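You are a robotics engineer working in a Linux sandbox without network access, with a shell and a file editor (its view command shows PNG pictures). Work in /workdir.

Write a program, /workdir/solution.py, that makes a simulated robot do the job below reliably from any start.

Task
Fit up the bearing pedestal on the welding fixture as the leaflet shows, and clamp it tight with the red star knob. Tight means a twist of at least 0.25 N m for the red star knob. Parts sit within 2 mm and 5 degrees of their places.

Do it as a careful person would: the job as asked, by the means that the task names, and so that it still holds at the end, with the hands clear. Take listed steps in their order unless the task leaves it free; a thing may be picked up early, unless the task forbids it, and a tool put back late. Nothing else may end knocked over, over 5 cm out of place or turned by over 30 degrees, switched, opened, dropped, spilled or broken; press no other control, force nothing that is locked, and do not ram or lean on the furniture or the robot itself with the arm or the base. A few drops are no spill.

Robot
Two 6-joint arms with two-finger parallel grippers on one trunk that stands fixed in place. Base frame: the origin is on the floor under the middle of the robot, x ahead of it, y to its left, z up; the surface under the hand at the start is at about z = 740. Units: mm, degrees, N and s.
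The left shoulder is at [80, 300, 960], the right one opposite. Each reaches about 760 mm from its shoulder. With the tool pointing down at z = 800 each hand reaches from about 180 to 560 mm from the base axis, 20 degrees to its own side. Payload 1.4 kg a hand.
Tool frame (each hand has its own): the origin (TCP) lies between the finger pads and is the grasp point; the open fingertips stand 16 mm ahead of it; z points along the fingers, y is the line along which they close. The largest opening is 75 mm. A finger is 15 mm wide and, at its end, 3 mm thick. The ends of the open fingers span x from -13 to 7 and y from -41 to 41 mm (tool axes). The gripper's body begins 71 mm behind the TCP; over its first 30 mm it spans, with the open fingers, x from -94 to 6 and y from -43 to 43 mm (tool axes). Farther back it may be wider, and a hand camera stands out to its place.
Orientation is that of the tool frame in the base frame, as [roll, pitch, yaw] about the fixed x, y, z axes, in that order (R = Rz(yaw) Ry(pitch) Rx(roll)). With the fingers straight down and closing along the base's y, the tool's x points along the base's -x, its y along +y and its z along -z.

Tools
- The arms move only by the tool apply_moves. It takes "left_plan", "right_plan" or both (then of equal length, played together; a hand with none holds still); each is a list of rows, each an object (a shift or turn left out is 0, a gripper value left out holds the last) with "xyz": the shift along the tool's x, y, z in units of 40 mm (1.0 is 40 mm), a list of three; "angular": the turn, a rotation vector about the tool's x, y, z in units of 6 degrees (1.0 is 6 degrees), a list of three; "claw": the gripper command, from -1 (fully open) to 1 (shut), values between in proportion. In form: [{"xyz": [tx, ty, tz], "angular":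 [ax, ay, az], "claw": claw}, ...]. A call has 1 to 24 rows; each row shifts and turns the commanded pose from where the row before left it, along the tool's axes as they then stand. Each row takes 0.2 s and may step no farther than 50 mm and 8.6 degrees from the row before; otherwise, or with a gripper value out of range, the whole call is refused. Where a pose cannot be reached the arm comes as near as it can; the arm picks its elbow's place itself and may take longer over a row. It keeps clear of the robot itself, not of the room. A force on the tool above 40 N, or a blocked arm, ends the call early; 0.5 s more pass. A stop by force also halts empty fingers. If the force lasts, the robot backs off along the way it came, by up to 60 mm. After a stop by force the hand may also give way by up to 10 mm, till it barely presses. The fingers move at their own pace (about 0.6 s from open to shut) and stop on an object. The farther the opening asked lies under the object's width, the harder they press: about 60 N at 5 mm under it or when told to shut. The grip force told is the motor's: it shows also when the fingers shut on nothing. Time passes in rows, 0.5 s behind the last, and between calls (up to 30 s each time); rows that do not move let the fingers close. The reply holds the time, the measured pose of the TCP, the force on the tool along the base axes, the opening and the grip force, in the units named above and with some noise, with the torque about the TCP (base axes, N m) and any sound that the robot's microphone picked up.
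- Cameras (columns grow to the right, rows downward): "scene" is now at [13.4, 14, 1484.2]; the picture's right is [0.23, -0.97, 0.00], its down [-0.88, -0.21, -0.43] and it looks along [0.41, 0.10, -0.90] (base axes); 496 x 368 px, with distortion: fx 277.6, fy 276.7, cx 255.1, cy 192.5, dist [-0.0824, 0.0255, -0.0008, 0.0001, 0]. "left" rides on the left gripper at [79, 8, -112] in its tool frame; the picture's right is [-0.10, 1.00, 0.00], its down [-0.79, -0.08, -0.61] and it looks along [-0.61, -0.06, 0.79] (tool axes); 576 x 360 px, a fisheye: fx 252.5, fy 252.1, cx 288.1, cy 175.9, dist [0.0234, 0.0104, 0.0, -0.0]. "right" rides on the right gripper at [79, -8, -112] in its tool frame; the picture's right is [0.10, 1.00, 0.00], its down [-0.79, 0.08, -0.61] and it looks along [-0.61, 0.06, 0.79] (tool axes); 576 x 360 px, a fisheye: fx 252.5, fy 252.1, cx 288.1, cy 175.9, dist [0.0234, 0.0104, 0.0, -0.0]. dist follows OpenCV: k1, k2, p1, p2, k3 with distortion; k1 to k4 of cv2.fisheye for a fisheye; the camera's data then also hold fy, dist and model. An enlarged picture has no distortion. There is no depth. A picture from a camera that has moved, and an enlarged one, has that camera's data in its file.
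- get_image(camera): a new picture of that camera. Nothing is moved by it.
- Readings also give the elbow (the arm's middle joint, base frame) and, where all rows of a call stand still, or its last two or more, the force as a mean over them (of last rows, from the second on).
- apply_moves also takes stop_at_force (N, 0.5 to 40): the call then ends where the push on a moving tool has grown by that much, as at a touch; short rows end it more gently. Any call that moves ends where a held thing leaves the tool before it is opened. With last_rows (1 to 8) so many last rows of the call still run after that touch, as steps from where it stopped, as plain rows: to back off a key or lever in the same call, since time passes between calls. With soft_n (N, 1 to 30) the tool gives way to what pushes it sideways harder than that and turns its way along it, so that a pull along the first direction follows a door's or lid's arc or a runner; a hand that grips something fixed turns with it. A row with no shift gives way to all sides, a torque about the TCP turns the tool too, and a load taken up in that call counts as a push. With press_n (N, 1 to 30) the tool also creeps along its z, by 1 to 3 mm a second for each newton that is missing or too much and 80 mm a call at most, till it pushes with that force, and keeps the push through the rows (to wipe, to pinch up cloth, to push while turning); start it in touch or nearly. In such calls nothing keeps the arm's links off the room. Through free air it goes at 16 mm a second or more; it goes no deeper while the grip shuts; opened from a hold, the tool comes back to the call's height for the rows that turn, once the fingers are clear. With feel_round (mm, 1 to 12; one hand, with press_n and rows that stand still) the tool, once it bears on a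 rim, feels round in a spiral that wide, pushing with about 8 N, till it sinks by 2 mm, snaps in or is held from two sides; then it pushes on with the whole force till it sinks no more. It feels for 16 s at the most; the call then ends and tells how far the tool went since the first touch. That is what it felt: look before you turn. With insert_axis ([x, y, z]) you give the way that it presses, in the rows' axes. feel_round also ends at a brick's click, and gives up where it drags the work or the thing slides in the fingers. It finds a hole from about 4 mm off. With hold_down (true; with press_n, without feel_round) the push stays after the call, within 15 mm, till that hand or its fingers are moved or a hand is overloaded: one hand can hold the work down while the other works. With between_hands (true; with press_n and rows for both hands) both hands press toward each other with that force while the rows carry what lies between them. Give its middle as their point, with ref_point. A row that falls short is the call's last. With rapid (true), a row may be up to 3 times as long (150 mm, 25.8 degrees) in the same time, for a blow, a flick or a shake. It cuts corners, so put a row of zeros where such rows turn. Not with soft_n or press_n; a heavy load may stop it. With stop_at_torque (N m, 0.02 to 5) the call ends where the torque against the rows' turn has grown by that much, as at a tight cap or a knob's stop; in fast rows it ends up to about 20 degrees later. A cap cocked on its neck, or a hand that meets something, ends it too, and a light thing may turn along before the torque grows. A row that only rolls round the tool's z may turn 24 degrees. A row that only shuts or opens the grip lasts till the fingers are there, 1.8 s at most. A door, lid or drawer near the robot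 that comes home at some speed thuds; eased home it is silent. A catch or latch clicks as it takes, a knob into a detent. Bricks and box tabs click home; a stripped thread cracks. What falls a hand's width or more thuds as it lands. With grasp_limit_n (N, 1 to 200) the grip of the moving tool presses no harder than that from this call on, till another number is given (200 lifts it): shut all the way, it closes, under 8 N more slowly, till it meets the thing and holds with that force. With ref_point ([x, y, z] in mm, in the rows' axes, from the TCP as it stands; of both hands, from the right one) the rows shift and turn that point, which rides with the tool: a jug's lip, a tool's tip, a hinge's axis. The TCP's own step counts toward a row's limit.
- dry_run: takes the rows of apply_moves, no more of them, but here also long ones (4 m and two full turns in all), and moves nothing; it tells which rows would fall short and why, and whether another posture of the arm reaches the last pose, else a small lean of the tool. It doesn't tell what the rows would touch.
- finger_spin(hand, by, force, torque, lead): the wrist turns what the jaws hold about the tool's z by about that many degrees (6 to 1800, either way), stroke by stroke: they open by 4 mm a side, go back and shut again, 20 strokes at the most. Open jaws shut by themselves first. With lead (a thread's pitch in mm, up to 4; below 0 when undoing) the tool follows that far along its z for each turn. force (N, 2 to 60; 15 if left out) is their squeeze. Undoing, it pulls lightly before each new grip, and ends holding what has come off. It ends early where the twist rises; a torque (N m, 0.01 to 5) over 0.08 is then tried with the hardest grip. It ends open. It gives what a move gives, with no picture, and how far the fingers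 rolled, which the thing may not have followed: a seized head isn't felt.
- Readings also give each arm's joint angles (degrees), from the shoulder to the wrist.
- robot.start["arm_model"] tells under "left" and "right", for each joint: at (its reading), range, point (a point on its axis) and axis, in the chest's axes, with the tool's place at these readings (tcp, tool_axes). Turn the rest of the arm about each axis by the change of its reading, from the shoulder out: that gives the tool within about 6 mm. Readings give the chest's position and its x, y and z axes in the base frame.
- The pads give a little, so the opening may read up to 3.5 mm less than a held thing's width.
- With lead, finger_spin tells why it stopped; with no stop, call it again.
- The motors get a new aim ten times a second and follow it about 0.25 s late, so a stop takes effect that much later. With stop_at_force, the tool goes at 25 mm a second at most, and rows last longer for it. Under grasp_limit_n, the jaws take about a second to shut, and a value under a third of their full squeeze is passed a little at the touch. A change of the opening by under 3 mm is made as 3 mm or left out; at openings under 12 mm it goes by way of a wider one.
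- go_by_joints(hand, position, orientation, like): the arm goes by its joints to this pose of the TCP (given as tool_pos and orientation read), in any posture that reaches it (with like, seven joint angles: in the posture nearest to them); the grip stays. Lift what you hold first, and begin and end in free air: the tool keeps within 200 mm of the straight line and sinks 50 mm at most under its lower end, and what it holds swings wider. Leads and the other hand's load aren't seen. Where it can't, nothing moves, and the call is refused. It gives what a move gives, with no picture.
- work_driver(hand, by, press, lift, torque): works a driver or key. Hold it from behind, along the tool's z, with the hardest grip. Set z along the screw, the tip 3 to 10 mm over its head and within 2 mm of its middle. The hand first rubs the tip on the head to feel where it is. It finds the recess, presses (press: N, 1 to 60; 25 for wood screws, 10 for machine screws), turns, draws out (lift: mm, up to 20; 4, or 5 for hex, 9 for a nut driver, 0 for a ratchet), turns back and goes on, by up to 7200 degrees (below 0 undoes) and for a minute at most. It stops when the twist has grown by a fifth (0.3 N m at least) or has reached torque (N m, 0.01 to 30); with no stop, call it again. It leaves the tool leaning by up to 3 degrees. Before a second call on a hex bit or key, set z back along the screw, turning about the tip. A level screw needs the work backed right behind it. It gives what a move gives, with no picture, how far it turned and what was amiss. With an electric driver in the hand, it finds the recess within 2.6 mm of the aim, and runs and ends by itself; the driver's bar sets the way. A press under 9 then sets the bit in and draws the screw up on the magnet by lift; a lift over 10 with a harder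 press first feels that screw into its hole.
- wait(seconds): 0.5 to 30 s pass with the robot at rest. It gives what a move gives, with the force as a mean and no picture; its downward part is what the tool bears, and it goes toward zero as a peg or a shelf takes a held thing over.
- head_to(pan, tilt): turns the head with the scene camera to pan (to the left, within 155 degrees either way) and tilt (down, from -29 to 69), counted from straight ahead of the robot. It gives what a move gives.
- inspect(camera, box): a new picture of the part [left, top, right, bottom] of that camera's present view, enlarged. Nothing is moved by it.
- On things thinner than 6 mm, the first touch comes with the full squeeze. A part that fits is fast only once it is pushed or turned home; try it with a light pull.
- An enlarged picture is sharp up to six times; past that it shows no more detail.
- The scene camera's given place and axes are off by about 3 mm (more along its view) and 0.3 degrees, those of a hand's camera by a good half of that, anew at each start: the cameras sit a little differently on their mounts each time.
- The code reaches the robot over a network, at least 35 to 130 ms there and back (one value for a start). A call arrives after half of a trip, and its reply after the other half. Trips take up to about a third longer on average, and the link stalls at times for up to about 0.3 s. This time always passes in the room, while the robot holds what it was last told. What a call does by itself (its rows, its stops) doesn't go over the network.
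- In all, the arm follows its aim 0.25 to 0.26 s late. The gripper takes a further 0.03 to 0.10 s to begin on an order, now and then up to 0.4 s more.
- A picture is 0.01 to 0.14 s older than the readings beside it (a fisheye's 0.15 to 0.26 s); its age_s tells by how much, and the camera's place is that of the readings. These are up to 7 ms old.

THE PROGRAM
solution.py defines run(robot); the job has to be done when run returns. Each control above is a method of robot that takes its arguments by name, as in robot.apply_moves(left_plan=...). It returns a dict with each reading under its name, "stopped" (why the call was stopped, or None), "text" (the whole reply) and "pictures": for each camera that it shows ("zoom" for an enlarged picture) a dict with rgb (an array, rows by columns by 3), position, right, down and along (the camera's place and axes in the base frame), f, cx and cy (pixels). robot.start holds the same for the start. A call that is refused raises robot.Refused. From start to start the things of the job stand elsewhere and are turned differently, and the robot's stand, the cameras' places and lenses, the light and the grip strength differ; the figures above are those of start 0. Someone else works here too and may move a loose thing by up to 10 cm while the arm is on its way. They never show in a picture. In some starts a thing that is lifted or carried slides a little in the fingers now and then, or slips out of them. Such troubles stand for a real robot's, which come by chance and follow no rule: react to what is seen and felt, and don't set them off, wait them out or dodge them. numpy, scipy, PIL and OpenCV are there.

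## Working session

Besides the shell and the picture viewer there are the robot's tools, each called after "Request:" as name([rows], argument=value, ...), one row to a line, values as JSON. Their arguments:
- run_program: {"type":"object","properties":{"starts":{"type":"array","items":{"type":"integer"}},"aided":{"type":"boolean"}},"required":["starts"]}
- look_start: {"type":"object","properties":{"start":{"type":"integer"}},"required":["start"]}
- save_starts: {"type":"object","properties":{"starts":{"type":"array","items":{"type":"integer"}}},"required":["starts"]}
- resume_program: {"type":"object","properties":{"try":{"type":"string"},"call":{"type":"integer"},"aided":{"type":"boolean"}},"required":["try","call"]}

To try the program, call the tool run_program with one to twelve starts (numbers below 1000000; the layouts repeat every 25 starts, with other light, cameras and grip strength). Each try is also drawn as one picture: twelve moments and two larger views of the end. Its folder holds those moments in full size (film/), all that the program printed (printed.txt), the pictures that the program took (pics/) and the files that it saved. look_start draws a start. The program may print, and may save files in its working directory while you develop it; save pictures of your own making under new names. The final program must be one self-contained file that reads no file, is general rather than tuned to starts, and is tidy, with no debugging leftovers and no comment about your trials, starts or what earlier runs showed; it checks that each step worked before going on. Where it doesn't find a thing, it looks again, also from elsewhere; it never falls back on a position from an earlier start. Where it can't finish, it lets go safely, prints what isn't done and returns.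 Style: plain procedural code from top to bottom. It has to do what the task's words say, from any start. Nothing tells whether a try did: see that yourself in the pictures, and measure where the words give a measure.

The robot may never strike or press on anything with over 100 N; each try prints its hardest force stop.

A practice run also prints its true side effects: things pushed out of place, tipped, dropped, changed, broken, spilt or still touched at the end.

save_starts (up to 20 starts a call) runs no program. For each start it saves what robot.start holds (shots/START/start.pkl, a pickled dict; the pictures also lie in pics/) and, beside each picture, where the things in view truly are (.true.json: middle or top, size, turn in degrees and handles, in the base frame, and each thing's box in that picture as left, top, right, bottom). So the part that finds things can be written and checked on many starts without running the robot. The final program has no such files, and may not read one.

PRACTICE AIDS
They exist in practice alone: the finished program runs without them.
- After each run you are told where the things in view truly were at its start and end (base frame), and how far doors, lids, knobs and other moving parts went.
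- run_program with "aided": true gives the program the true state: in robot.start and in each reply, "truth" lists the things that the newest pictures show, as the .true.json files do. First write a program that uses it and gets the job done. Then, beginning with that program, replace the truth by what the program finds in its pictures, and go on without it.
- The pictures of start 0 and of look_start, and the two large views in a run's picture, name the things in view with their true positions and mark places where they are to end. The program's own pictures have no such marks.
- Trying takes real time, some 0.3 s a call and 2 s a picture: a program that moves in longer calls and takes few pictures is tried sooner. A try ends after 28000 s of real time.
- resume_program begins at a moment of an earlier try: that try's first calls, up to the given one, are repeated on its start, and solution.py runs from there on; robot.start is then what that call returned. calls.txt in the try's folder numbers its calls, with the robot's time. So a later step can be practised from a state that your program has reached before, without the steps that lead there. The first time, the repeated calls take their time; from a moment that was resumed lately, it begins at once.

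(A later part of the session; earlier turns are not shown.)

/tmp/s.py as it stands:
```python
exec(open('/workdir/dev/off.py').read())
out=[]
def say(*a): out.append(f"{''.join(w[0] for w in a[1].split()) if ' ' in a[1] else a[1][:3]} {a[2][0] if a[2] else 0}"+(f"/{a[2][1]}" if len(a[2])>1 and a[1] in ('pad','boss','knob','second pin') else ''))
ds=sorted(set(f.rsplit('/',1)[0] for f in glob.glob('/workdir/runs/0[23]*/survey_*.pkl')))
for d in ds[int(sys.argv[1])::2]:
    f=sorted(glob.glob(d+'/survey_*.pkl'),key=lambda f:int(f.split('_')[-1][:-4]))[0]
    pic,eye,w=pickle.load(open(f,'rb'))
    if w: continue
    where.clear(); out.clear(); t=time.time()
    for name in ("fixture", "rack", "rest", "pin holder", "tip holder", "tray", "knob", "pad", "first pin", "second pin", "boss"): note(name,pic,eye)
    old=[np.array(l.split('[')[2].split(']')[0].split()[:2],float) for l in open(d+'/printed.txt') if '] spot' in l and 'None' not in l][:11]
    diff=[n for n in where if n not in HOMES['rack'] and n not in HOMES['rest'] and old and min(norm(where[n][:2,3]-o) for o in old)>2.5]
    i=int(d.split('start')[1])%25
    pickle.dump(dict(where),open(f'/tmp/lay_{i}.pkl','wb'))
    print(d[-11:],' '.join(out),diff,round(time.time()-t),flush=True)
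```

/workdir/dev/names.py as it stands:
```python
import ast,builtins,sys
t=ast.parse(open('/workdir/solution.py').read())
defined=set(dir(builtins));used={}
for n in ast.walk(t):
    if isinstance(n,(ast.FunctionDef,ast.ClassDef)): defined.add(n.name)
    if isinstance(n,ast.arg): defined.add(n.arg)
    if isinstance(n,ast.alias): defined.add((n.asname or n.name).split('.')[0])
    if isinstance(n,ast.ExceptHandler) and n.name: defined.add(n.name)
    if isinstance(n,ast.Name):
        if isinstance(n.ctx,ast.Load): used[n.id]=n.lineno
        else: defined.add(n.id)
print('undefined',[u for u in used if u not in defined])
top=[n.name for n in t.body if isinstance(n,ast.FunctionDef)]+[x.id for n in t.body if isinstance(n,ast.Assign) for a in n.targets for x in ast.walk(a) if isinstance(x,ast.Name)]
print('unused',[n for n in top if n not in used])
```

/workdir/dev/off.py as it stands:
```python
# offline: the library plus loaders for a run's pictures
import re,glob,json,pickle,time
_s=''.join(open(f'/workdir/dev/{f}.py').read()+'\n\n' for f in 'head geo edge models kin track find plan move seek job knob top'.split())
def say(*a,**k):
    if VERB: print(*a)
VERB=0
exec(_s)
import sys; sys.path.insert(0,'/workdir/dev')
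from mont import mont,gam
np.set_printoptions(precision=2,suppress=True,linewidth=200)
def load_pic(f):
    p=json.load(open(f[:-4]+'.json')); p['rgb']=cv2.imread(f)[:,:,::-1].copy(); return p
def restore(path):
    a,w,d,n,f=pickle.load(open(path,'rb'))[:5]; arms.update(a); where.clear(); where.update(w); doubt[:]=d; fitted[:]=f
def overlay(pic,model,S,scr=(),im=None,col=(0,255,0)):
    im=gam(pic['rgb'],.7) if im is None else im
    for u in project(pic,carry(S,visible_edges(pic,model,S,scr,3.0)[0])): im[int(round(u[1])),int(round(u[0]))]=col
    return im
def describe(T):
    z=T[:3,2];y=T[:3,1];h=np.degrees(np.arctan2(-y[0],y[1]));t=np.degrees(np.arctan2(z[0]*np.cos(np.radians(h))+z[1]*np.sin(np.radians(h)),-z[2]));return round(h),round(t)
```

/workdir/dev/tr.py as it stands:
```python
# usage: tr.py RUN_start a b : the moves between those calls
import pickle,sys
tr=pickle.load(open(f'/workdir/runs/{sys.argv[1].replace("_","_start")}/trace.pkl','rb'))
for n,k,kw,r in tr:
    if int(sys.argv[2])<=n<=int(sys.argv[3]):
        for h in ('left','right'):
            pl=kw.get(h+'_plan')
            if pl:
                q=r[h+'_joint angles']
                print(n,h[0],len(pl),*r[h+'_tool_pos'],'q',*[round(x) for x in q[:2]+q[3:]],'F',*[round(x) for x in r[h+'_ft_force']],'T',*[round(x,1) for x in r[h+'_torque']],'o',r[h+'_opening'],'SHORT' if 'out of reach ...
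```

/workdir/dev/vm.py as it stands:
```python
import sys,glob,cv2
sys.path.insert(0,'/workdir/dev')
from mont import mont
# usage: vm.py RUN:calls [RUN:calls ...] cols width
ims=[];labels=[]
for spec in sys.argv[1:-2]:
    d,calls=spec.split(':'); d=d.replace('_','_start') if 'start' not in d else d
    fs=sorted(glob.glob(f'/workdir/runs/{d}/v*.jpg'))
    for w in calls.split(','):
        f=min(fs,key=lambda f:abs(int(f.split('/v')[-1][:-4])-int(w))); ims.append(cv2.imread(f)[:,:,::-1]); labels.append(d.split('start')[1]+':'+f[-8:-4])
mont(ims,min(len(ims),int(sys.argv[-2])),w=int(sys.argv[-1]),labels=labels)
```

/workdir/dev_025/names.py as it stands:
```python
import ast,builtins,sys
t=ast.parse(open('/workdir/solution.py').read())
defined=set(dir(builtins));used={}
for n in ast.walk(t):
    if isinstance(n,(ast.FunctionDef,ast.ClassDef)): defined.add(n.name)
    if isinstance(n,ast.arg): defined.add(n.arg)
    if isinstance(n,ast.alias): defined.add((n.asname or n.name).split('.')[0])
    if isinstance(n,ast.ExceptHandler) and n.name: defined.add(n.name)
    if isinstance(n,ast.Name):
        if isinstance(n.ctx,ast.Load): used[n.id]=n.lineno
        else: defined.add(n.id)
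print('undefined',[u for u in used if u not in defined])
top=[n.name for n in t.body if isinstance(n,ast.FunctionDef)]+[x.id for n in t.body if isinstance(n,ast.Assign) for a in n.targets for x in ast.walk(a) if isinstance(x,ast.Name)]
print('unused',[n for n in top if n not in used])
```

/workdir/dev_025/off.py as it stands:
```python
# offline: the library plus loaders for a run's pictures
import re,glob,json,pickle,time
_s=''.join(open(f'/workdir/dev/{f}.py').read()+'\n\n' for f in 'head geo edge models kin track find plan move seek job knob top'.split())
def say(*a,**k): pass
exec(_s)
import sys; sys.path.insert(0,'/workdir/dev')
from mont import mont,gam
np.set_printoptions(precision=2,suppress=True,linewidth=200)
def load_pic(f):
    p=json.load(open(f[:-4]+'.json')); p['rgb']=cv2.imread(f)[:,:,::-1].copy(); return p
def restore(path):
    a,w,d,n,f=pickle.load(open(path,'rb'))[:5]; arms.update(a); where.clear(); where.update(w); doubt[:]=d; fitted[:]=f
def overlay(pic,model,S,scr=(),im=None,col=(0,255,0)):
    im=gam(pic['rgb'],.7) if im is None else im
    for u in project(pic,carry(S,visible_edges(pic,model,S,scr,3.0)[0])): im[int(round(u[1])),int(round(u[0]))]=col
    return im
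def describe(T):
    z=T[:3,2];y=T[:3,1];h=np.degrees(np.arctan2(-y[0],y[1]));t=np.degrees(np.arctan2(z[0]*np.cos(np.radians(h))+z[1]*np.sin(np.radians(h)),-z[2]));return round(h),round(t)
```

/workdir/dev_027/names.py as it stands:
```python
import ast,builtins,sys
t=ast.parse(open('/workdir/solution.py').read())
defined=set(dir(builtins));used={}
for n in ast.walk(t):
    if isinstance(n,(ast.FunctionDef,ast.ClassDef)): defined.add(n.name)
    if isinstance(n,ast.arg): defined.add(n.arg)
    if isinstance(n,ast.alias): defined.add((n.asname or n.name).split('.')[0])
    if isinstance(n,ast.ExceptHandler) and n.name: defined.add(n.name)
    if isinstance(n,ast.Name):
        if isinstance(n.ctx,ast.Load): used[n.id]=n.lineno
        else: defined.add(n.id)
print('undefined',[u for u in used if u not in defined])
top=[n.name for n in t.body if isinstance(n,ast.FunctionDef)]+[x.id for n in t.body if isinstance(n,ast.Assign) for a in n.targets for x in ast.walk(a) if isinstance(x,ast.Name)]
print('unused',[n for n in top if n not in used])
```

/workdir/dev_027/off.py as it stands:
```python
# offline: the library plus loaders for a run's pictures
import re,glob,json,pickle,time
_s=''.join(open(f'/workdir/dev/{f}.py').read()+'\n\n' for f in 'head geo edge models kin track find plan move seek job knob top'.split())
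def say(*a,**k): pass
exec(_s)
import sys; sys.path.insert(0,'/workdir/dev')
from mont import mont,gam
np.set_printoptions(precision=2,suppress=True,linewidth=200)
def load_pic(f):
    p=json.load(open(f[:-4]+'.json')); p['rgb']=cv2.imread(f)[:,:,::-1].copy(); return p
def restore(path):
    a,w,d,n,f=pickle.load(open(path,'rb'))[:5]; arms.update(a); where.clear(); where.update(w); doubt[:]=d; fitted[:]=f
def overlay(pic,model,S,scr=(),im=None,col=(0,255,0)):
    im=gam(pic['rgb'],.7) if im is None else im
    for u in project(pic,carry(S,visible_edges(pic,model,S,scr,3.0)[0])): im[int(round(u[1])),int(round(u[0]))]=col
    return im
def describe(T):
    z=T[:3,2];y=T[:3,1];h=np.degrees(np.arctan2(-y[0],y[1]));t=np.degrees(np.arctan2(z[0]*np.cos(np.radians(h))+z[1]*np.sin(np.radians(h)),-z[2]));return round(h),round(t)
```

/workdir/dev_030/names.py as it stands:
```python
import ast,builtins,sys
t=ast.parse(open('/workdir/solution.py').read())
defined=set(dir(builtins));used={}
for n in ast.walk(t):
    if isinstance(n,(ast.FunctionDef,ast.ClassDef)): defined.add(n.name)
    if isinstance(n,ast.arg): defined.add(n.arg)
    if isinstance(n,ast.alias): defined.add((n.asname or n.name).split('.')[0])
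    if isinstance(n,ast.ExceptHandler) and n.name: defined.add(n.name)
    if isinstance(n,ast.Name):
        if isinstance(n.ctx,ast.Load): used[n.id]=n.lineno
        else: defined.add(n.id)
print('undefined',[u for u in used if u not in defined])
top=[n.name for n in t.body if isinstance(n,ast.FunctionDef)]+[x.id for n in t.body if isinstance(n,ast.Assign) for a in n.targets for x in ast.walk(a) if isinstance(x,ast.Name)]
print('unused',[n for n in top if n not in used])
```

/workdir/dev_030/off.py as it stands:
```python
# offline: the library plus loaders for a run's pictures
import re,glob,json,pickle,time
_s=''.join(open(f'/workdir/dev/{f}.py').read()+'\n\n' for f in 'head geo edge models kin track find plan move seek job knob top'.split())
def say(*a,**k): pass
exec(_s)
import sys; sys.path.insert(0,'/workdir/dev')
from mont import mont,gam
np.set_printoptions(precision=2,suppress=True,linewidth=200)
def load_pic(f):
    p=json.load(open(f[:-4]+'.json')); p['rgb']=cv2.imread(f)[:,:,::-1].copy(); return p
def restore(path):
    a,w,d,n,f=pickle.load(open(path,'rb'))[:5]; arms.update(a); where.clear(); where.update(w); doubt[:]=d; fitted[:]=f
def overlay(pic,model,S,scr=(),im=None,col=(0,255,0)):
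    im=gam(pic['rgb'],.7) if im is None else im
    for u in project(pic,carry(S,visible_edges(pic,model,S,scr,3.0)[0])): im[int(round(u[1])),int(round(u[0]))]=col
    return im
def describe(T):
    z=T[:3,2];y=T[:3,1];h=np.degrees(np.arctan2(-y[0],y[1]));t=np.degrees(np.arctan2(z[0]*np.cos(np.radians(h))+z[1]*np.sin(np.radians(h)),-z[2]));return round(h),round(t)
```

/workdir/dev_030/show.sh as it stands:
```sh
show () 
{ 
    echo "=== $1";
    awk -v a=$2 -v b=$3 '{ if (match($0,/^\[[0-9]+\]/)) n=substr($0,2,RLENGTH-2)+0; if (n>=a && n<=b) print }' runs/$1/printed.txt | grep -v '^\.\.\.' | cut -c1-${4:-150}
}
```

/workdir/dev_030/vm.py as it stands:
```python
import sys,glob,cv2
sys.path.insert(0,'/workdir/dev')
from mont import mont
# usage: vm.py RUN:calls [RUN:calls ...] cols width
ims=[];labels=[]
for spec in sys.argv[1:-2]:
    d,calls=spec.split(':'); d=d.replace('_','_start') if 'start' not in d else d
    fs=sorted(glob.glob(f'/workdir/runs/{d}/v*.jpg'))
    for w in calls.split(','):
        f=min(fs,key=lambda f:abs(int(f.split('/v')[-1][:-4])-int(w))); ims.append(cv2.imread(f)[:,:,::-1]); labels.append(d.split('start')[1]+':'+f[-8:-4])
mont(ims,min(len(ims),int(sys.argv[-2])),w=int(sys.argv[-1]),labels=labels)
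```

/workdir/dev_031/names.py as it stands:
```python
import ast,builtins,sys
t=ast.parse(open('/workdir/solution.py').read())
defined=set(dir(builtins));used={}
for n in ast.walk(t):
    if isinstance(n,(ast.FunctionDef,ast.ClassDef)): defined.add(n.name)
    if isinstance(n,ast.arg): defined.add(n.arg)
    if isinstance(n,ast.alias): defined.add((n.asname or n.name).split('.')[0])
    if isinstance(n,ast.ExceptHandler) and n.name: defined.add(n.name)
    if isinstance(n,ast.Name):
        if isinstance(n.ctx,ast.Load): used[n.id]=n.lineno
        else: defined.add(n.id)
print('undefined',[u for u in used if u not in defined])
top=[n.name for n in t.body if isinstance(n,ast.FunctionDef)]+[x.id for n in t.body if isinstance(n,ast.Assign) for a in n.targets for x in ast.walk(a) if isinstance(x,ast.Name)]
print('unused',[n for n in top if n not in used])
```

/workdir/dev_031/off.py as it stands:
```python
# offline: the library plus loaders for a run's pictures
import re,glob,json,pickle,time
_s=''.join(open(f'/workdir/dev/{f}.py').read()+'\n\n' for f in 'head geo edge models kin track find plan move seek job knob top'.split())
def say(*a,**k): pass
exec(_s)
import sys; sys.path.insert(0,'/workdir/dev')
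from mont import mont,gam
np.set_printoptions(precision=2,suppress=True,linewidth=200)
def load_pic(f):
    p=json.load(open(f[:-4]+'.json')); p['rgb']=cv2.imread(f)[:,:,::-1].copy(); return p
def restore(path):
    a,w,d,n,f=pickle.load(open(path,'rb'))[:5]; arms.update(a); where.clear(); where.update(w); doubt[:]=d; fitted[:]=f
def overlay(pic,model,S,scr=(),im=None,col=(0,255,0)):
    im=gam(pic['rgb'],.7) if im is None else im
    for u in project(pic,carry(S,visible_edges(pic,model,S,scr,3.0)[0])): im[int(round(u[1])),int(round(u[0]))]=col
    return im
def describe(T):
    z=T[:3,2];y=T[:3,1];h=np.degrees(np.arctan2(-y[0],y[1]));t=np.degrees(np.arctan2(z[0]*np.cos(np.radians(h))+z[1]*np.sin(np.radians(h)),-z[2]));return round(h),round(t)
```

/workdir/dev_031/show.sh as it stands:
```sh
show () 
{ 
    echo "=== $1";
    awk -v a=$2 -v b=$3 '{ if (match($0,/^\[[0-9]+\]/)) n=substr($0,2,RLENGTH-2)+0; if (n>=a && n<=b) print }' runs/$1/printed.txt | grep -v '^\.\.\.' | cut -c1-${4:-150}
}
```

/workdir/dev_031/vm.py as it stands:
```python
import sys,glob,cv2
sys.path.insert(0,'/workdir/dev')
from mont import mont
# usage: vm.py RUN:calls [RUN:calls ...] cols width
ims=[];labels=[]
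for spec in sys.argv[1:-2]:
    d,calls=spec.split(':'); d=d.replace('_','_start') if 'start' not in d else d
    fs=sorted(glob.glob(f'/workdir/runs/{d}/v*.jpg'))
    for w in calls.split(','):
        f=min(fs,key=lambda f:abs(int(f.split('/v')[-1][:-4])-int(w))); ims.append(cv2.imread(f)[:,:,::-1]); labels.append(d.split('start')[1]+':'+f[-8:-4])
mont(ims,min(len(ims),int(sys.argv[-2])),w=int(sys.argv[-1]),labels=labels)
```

```bash
cd /workdir; python3 dev/vm.py 032_6:854,862,866,887,889,893,918,930 4 400; source dev/show.sh; show 032_start6 909 939 130 | grep -v 'see .* \(fixture\|rack\|.* side\)' | grep -v down; python3 dev/tr.py 032_6 858 866
```

```text
=== 032_start6
[911] gripped top plate 57.8 [ 0.89 -1.48  0.74 -0.59 -0.18  0.  ]
[914]   see right top plate 0.86 [-2.07 -1.05 -1.37 -0.5   0.5   0.09] 
[916]   see right top plate 0.87 [-0.04 -0.02 -0.01  0.   -0.01  0.03] 
[916]   over top plate 5.5 [ 0.54  2.5  -1.77 -6.54 -0.4   2.4 ]
[926]   see right top plate 0.84 [-0.01  0.02  0.04 -0.    0.04 -0.03] 
[926]   over top plate 5.5 [ 0.97 -0.54 -3.64 -1.08  0.21 -0.56]
[935]   see right top plate 0.87 [ 0.07  0.06  0.01  0.03 -0.06 -0.1 ] 
[935]   over top plate 5.5 [-0.36 -0.97  4.6  -0.1  -0.09  0.18]
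[939]   see right top plate 0.8 [ 0.92 -0.75 -0.03  0.03 -0.15  0.05] 
[939] SEATED? top plate [0.1  0.85 0.09] [-0.02 -0.1   0.85]
[939] CHECKPOINT boss t 1442 real 1410
[939] PLAN boss right (80, 30) (30, 30) 1.4 34 50 True [361.2  33.6 740. ] 0 0
858 r 5 573.3 -66.1 874.2 q 12 52 68 30 33 -63 F -4 -1 -2 T -0.1 0.0 0.0 o 57.1 
859 r 5 573.9 -65.8 871.6 q 12 52 68 30 33 -63 F 0 -1 0 T -0.1 0.0 -0.0 o 57.1 
860 r 5 572.1 -66.3 866.6 q 12 52 69 29 33 -63 F -7 -1 0 T -0.1 0.0 -0.0 o 57.1 
863 r 3 573.3 -64.3 869.1 q 12 52 69 28 32 -63 F 2 0 1 T -0.1 0.0 0.0 o 72.1 
864 r 14 575.2 -62.1 908.9 q 13 50 64 35 32 -62 F 1 1 -3 T -0.0 -0.1 -0.0 o 72.1 
```

View /tmp/a.png

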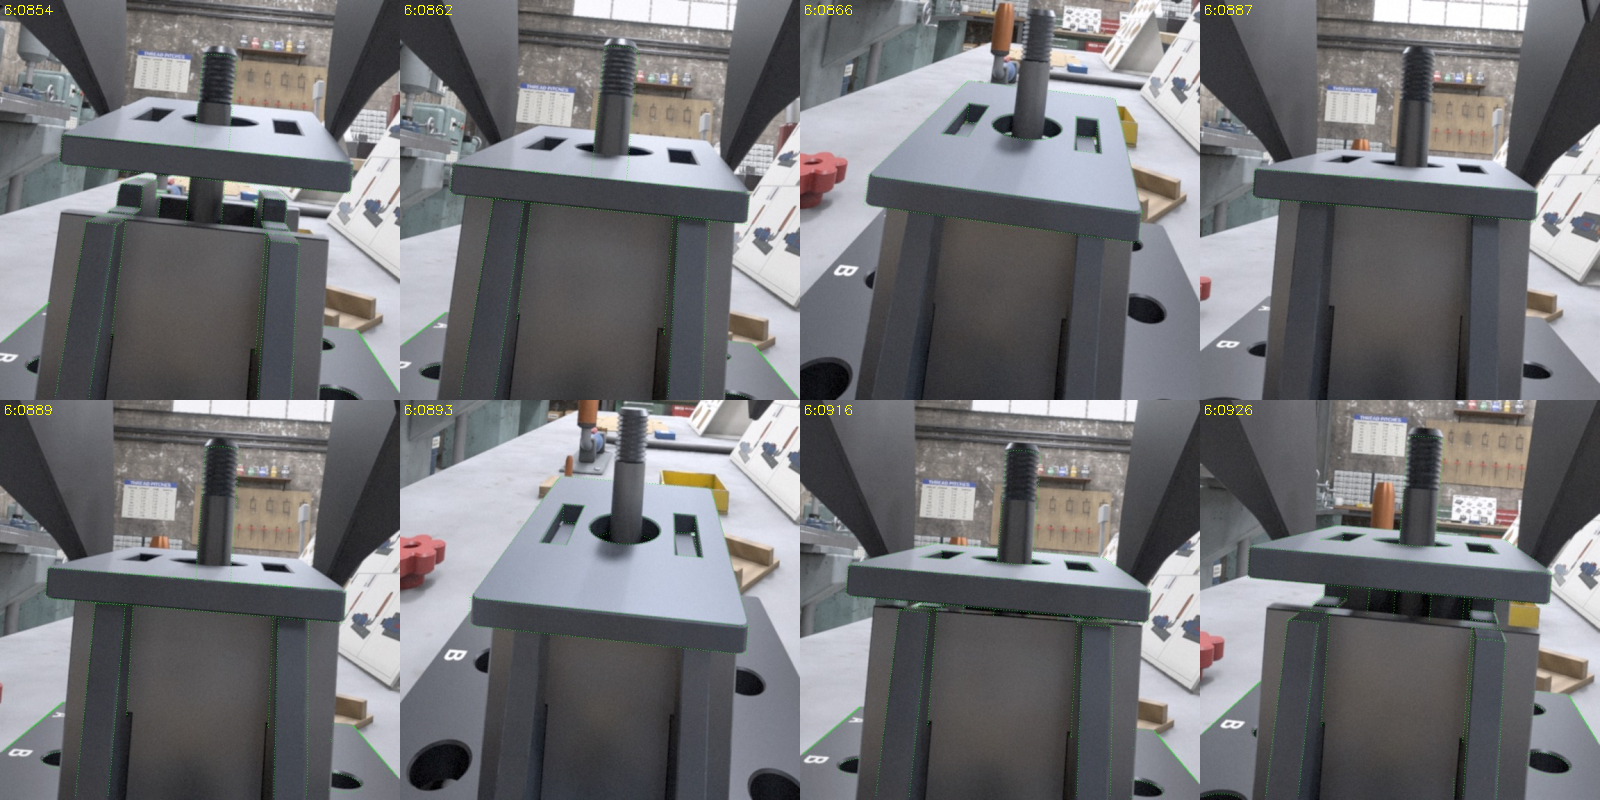

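```bash
cd /workdir; while pgrep -f /tmp/s.py >/dev/null; do sleep 5; done; cat /tmp/s?.txt | wc -l; cat /tmp/s?.txt | grep -v '\[\]' | cut -c1-200; (OMP_NUM_THREADS=1 /usr/bin/time -f %MkB python3 /tmp/t.py 1 2 3 4 5 6 7 8 9 10 11 12 > /tmp/t0.txt 2>&1 &  OMP_NUM_THREADS=1 /usr/bin/time -f %MkB python3 /tmp/t.py 13 14 15 16 17 18 19 20 21 22 23 24 > /tmp/t1.txt 2>&1; wait); cat /tmp/t0.txt /tmp/t1.txt
```

```text
46
027_start18 fix 1.12 rac 1.08 res 1.01 ph 1.14 th 1.08 tra 0.8 kno 0.89/0.79 pad 1.03/0.45 fp 1.03 sp 0.94/0.39 bos 1.07/0.6 ['pad'] 22
027_start51 fix 1.13 rac 1.06 res 1.03 ph 1.14 th 1.07 tra 1.06 kno 0.93/0.91 pad 1.01/0.32 fp 1.0 sp 0.98/0.44 bos 1.01/0.61 ['boss'] 21
Traceback (most recent call last):
  File "/tmp/s.py", line 11, in <module>
    old=[np.array(l.split('[')[2].split(']')[0].split()[:2],float) for l in open(d+'/printed.txt') if '] spot' in l and 'None' not in l][:11]
         ~~~~~~~~^^^^^^^^^^^^^^^^^^^^^^^^^^^^^^^^^^^^^^^^^^^^^^^^^
ValueError: could not convert string to float: '1.11,'
025_start15 fix 1.1 rac 1.04 res 0.95 ph 1.07 th 1.1 tra 0.78 kno 0.89/0.82 pad 1.13/0.38 fp 1.0 sp 0.98/0.41 bos 1.03/0.43 ['tray'] 21
Traceback (most recent call last):
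  File "/tmp/s.py", line 11, in <module>
    old=[np.array(l.split('[')[2].split(']')[0].split()[:2],float) for l in open(d+'/printed.txt') if '] spot' in l and 'None' not in l][:11]
         ~~~~~~~~^^^^^^^^^^^^^^^^^^^^^^^^^^^^^^^^^^^^^^^^^^^^^^^^^
ValueError: could not convert string to float: '1.13,'
bash: line 431: /usr/bin/time: No such file or directory
bash: line 431: /usr/bin/time: No such file or directory
```

```bash
cd /workdir; ls; wc -l dev/*.py; cat build.sh; ./build.sh dev; python3 dev/names.py; wc solution.py
```

```text
build.sh
dev
dev_024
dev_025
dev_027
dev_030
dev_031
pics
runs
shots
solution.py
start0
    39 dev/base.py
     6 dev/cases.py
    63 dev/dbg.py
   294 dev/edge.py
   120 dev/find.py
   111 dev/geo.py
     1 dev/head.py
    16 dev/ins.py
   225 dev/job.py
   102 dev/kin.py
   101 dev/knob.py
    17 dev/layouts.py
    11 dev/lib.py
    42 dev/meas.py
   100 dev/models.py
    17 dev/mont.py
   213 dev/move.py
    14 dev/names.py
    20 dev/off.py
   263 dev/plan.py
    14 dev/pp.py
   126 dev/seek.py
   118 dev/top.py
    10 dev/tr.py
   172 dev/track.py
    11 dev/vm.py
  2226 total
#!/bin/bash
# no argument: the clean file. With "dev" or a file: debug wrappers (and that file) appended.
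cd /workdir/dev
python3 - "$1" <<'P'
import re,sys,os,ast
s=''.join(open(f'/workdir/dev/{f}.py').read().rstrip()+'\n\n\n' for f in 'head geo edge models kin track find plan move seek job knob top'.split()).strip()+'\n'
a=sys.argv[1]
if a:
    s+=open('dbg.py').read()+(open(a).read() if os.path.exists(a) else '')
else:
    s=re.sub(r'(?m)^\s*?say\(.*\n','',s)
ast.parse(s)
open('/workdir/solution.py','w').write(s)
P
undefined []
unused []
 2033 13016 97694 solution.py
```

```bash
cd /workdir; cat /tmp/t.py
```

```text
exec(open('/workdir/dev/off.py').read())
def first_cp(i):
    fs=[f for f in glob.glob('/workdir/runs/0[2-9]*_start*/cp_*.pkl') if int(f.split('start')[1].split('/')[0])%25==i and int(f.split('/')[3][:3])>=24]
    return min(fs,key=lambda f:int(f.split('_')[-1][:-4])) if fs else None
def setup(i):
    import os
    f=f'/tmp/lay_{i}.pkl'
    begin_tracking(pickle.load(open('/workdir/shots/0/start.pkl','rb')));where.update(pickle.load(open(f,'rb')))
    arms['right']['error'][:12]=[-14,0,0,0,0,-.5,0,0,0,-2.6,-2.7,-4]
    arms['left']['error'][:12]=[4,0,-5,0,-1,0,0,0,0,.9,.5,0]
def route(n):
    out=''
    for k in range(5):
        p=plan_transfer(n)
        if not np.isfinite(p['cost']): return out+n+' FAIL; '
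        out+=f"{''.join(w[0] for w in n.split()) if ' ' in n else n}:{p['hand'][0]}{describe(where[n]@p['tool'])[1]},{describe(p['target']@p['tool'])[1]}/{p['cost']:.0f}{'' if p['direct'] else 'w%d>>%d'%(p['width'],lean_of(p['target']))} "
        if p['direct']: return out
        where[n]=p['target']
    return out+'LOOP '
if __name__=='__main__':
  for i in map(int,sys.argv[1:]):
    setup(i);out='';t0=time.time()
    for n in SEATS:
        if n not in where: out+=n+' ?; ';continue
        r=route(n)
        if '>>' in r or 'FAIL' in r or int(r.split('/')[1])>4: out+=r
        where[n]=where['fixture']@SEATS[n]
    print(i,where['fixture'][:2,3],round(time.time()-t0),out,flush=True)
```

```bash
cd /workdir; (OMP_NUM_THREADS=1 timeout 560 python3 /tmp/t.py 1 2 3 4 5 6 7 8 9 10 11 12 > /tmp/t1.txt 2>&1 &) ; OMP_NUM_THREADS=1 timeout 560 python3 /tmp/t.py 13 14 15 16 17 18 19 20 21 22 23 24 > /tmp/t2.txt 2>&1; sleep 5; cat /tmp/t1.txt /tmp/t2.txt
```

```text
1 [472.41 -12.5 ] 8 fp:r0,0/1w24>>0 fp:l30,30/1 
2 [518.23 -10.43] 31 knob:r35,35/6w46>>0 knob:r35,35/2 
3 [466.46  -9.72] 1 
13 [470.35  38.41] 1 sp:r35,35/7 
14 [467.4   -6.52] 1 
15 [522.93 -60.37] 1 tp:l45,45/6 
16 [468.51 -57.6 ] 1 
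17 [ 519.76 -105.79] 1 fp:l50,50/5 tp:l50,50/5 
18 [ 468.2  -112.91] 9 pad:r-25,-25/5w40>>0 pad:r15,15/1 
19 [ 475.62 -112.  ] 1 
20 [471.91 -58.55] 1 
21 [ 523.97 -111.03] 9 second pin ?; fp:l55,55/6 tp:l35,35/6w32>>0 tp:r40,40/5 
22 [ 519.01 -109.59] 9 fp:r40,40/6 tp:l35,35/6w32>>0 tp:r40,40/5 
23 [471.07 -60.02] 1 knob:r40,40/6 
24 [468.51 -60.49] 1 
```

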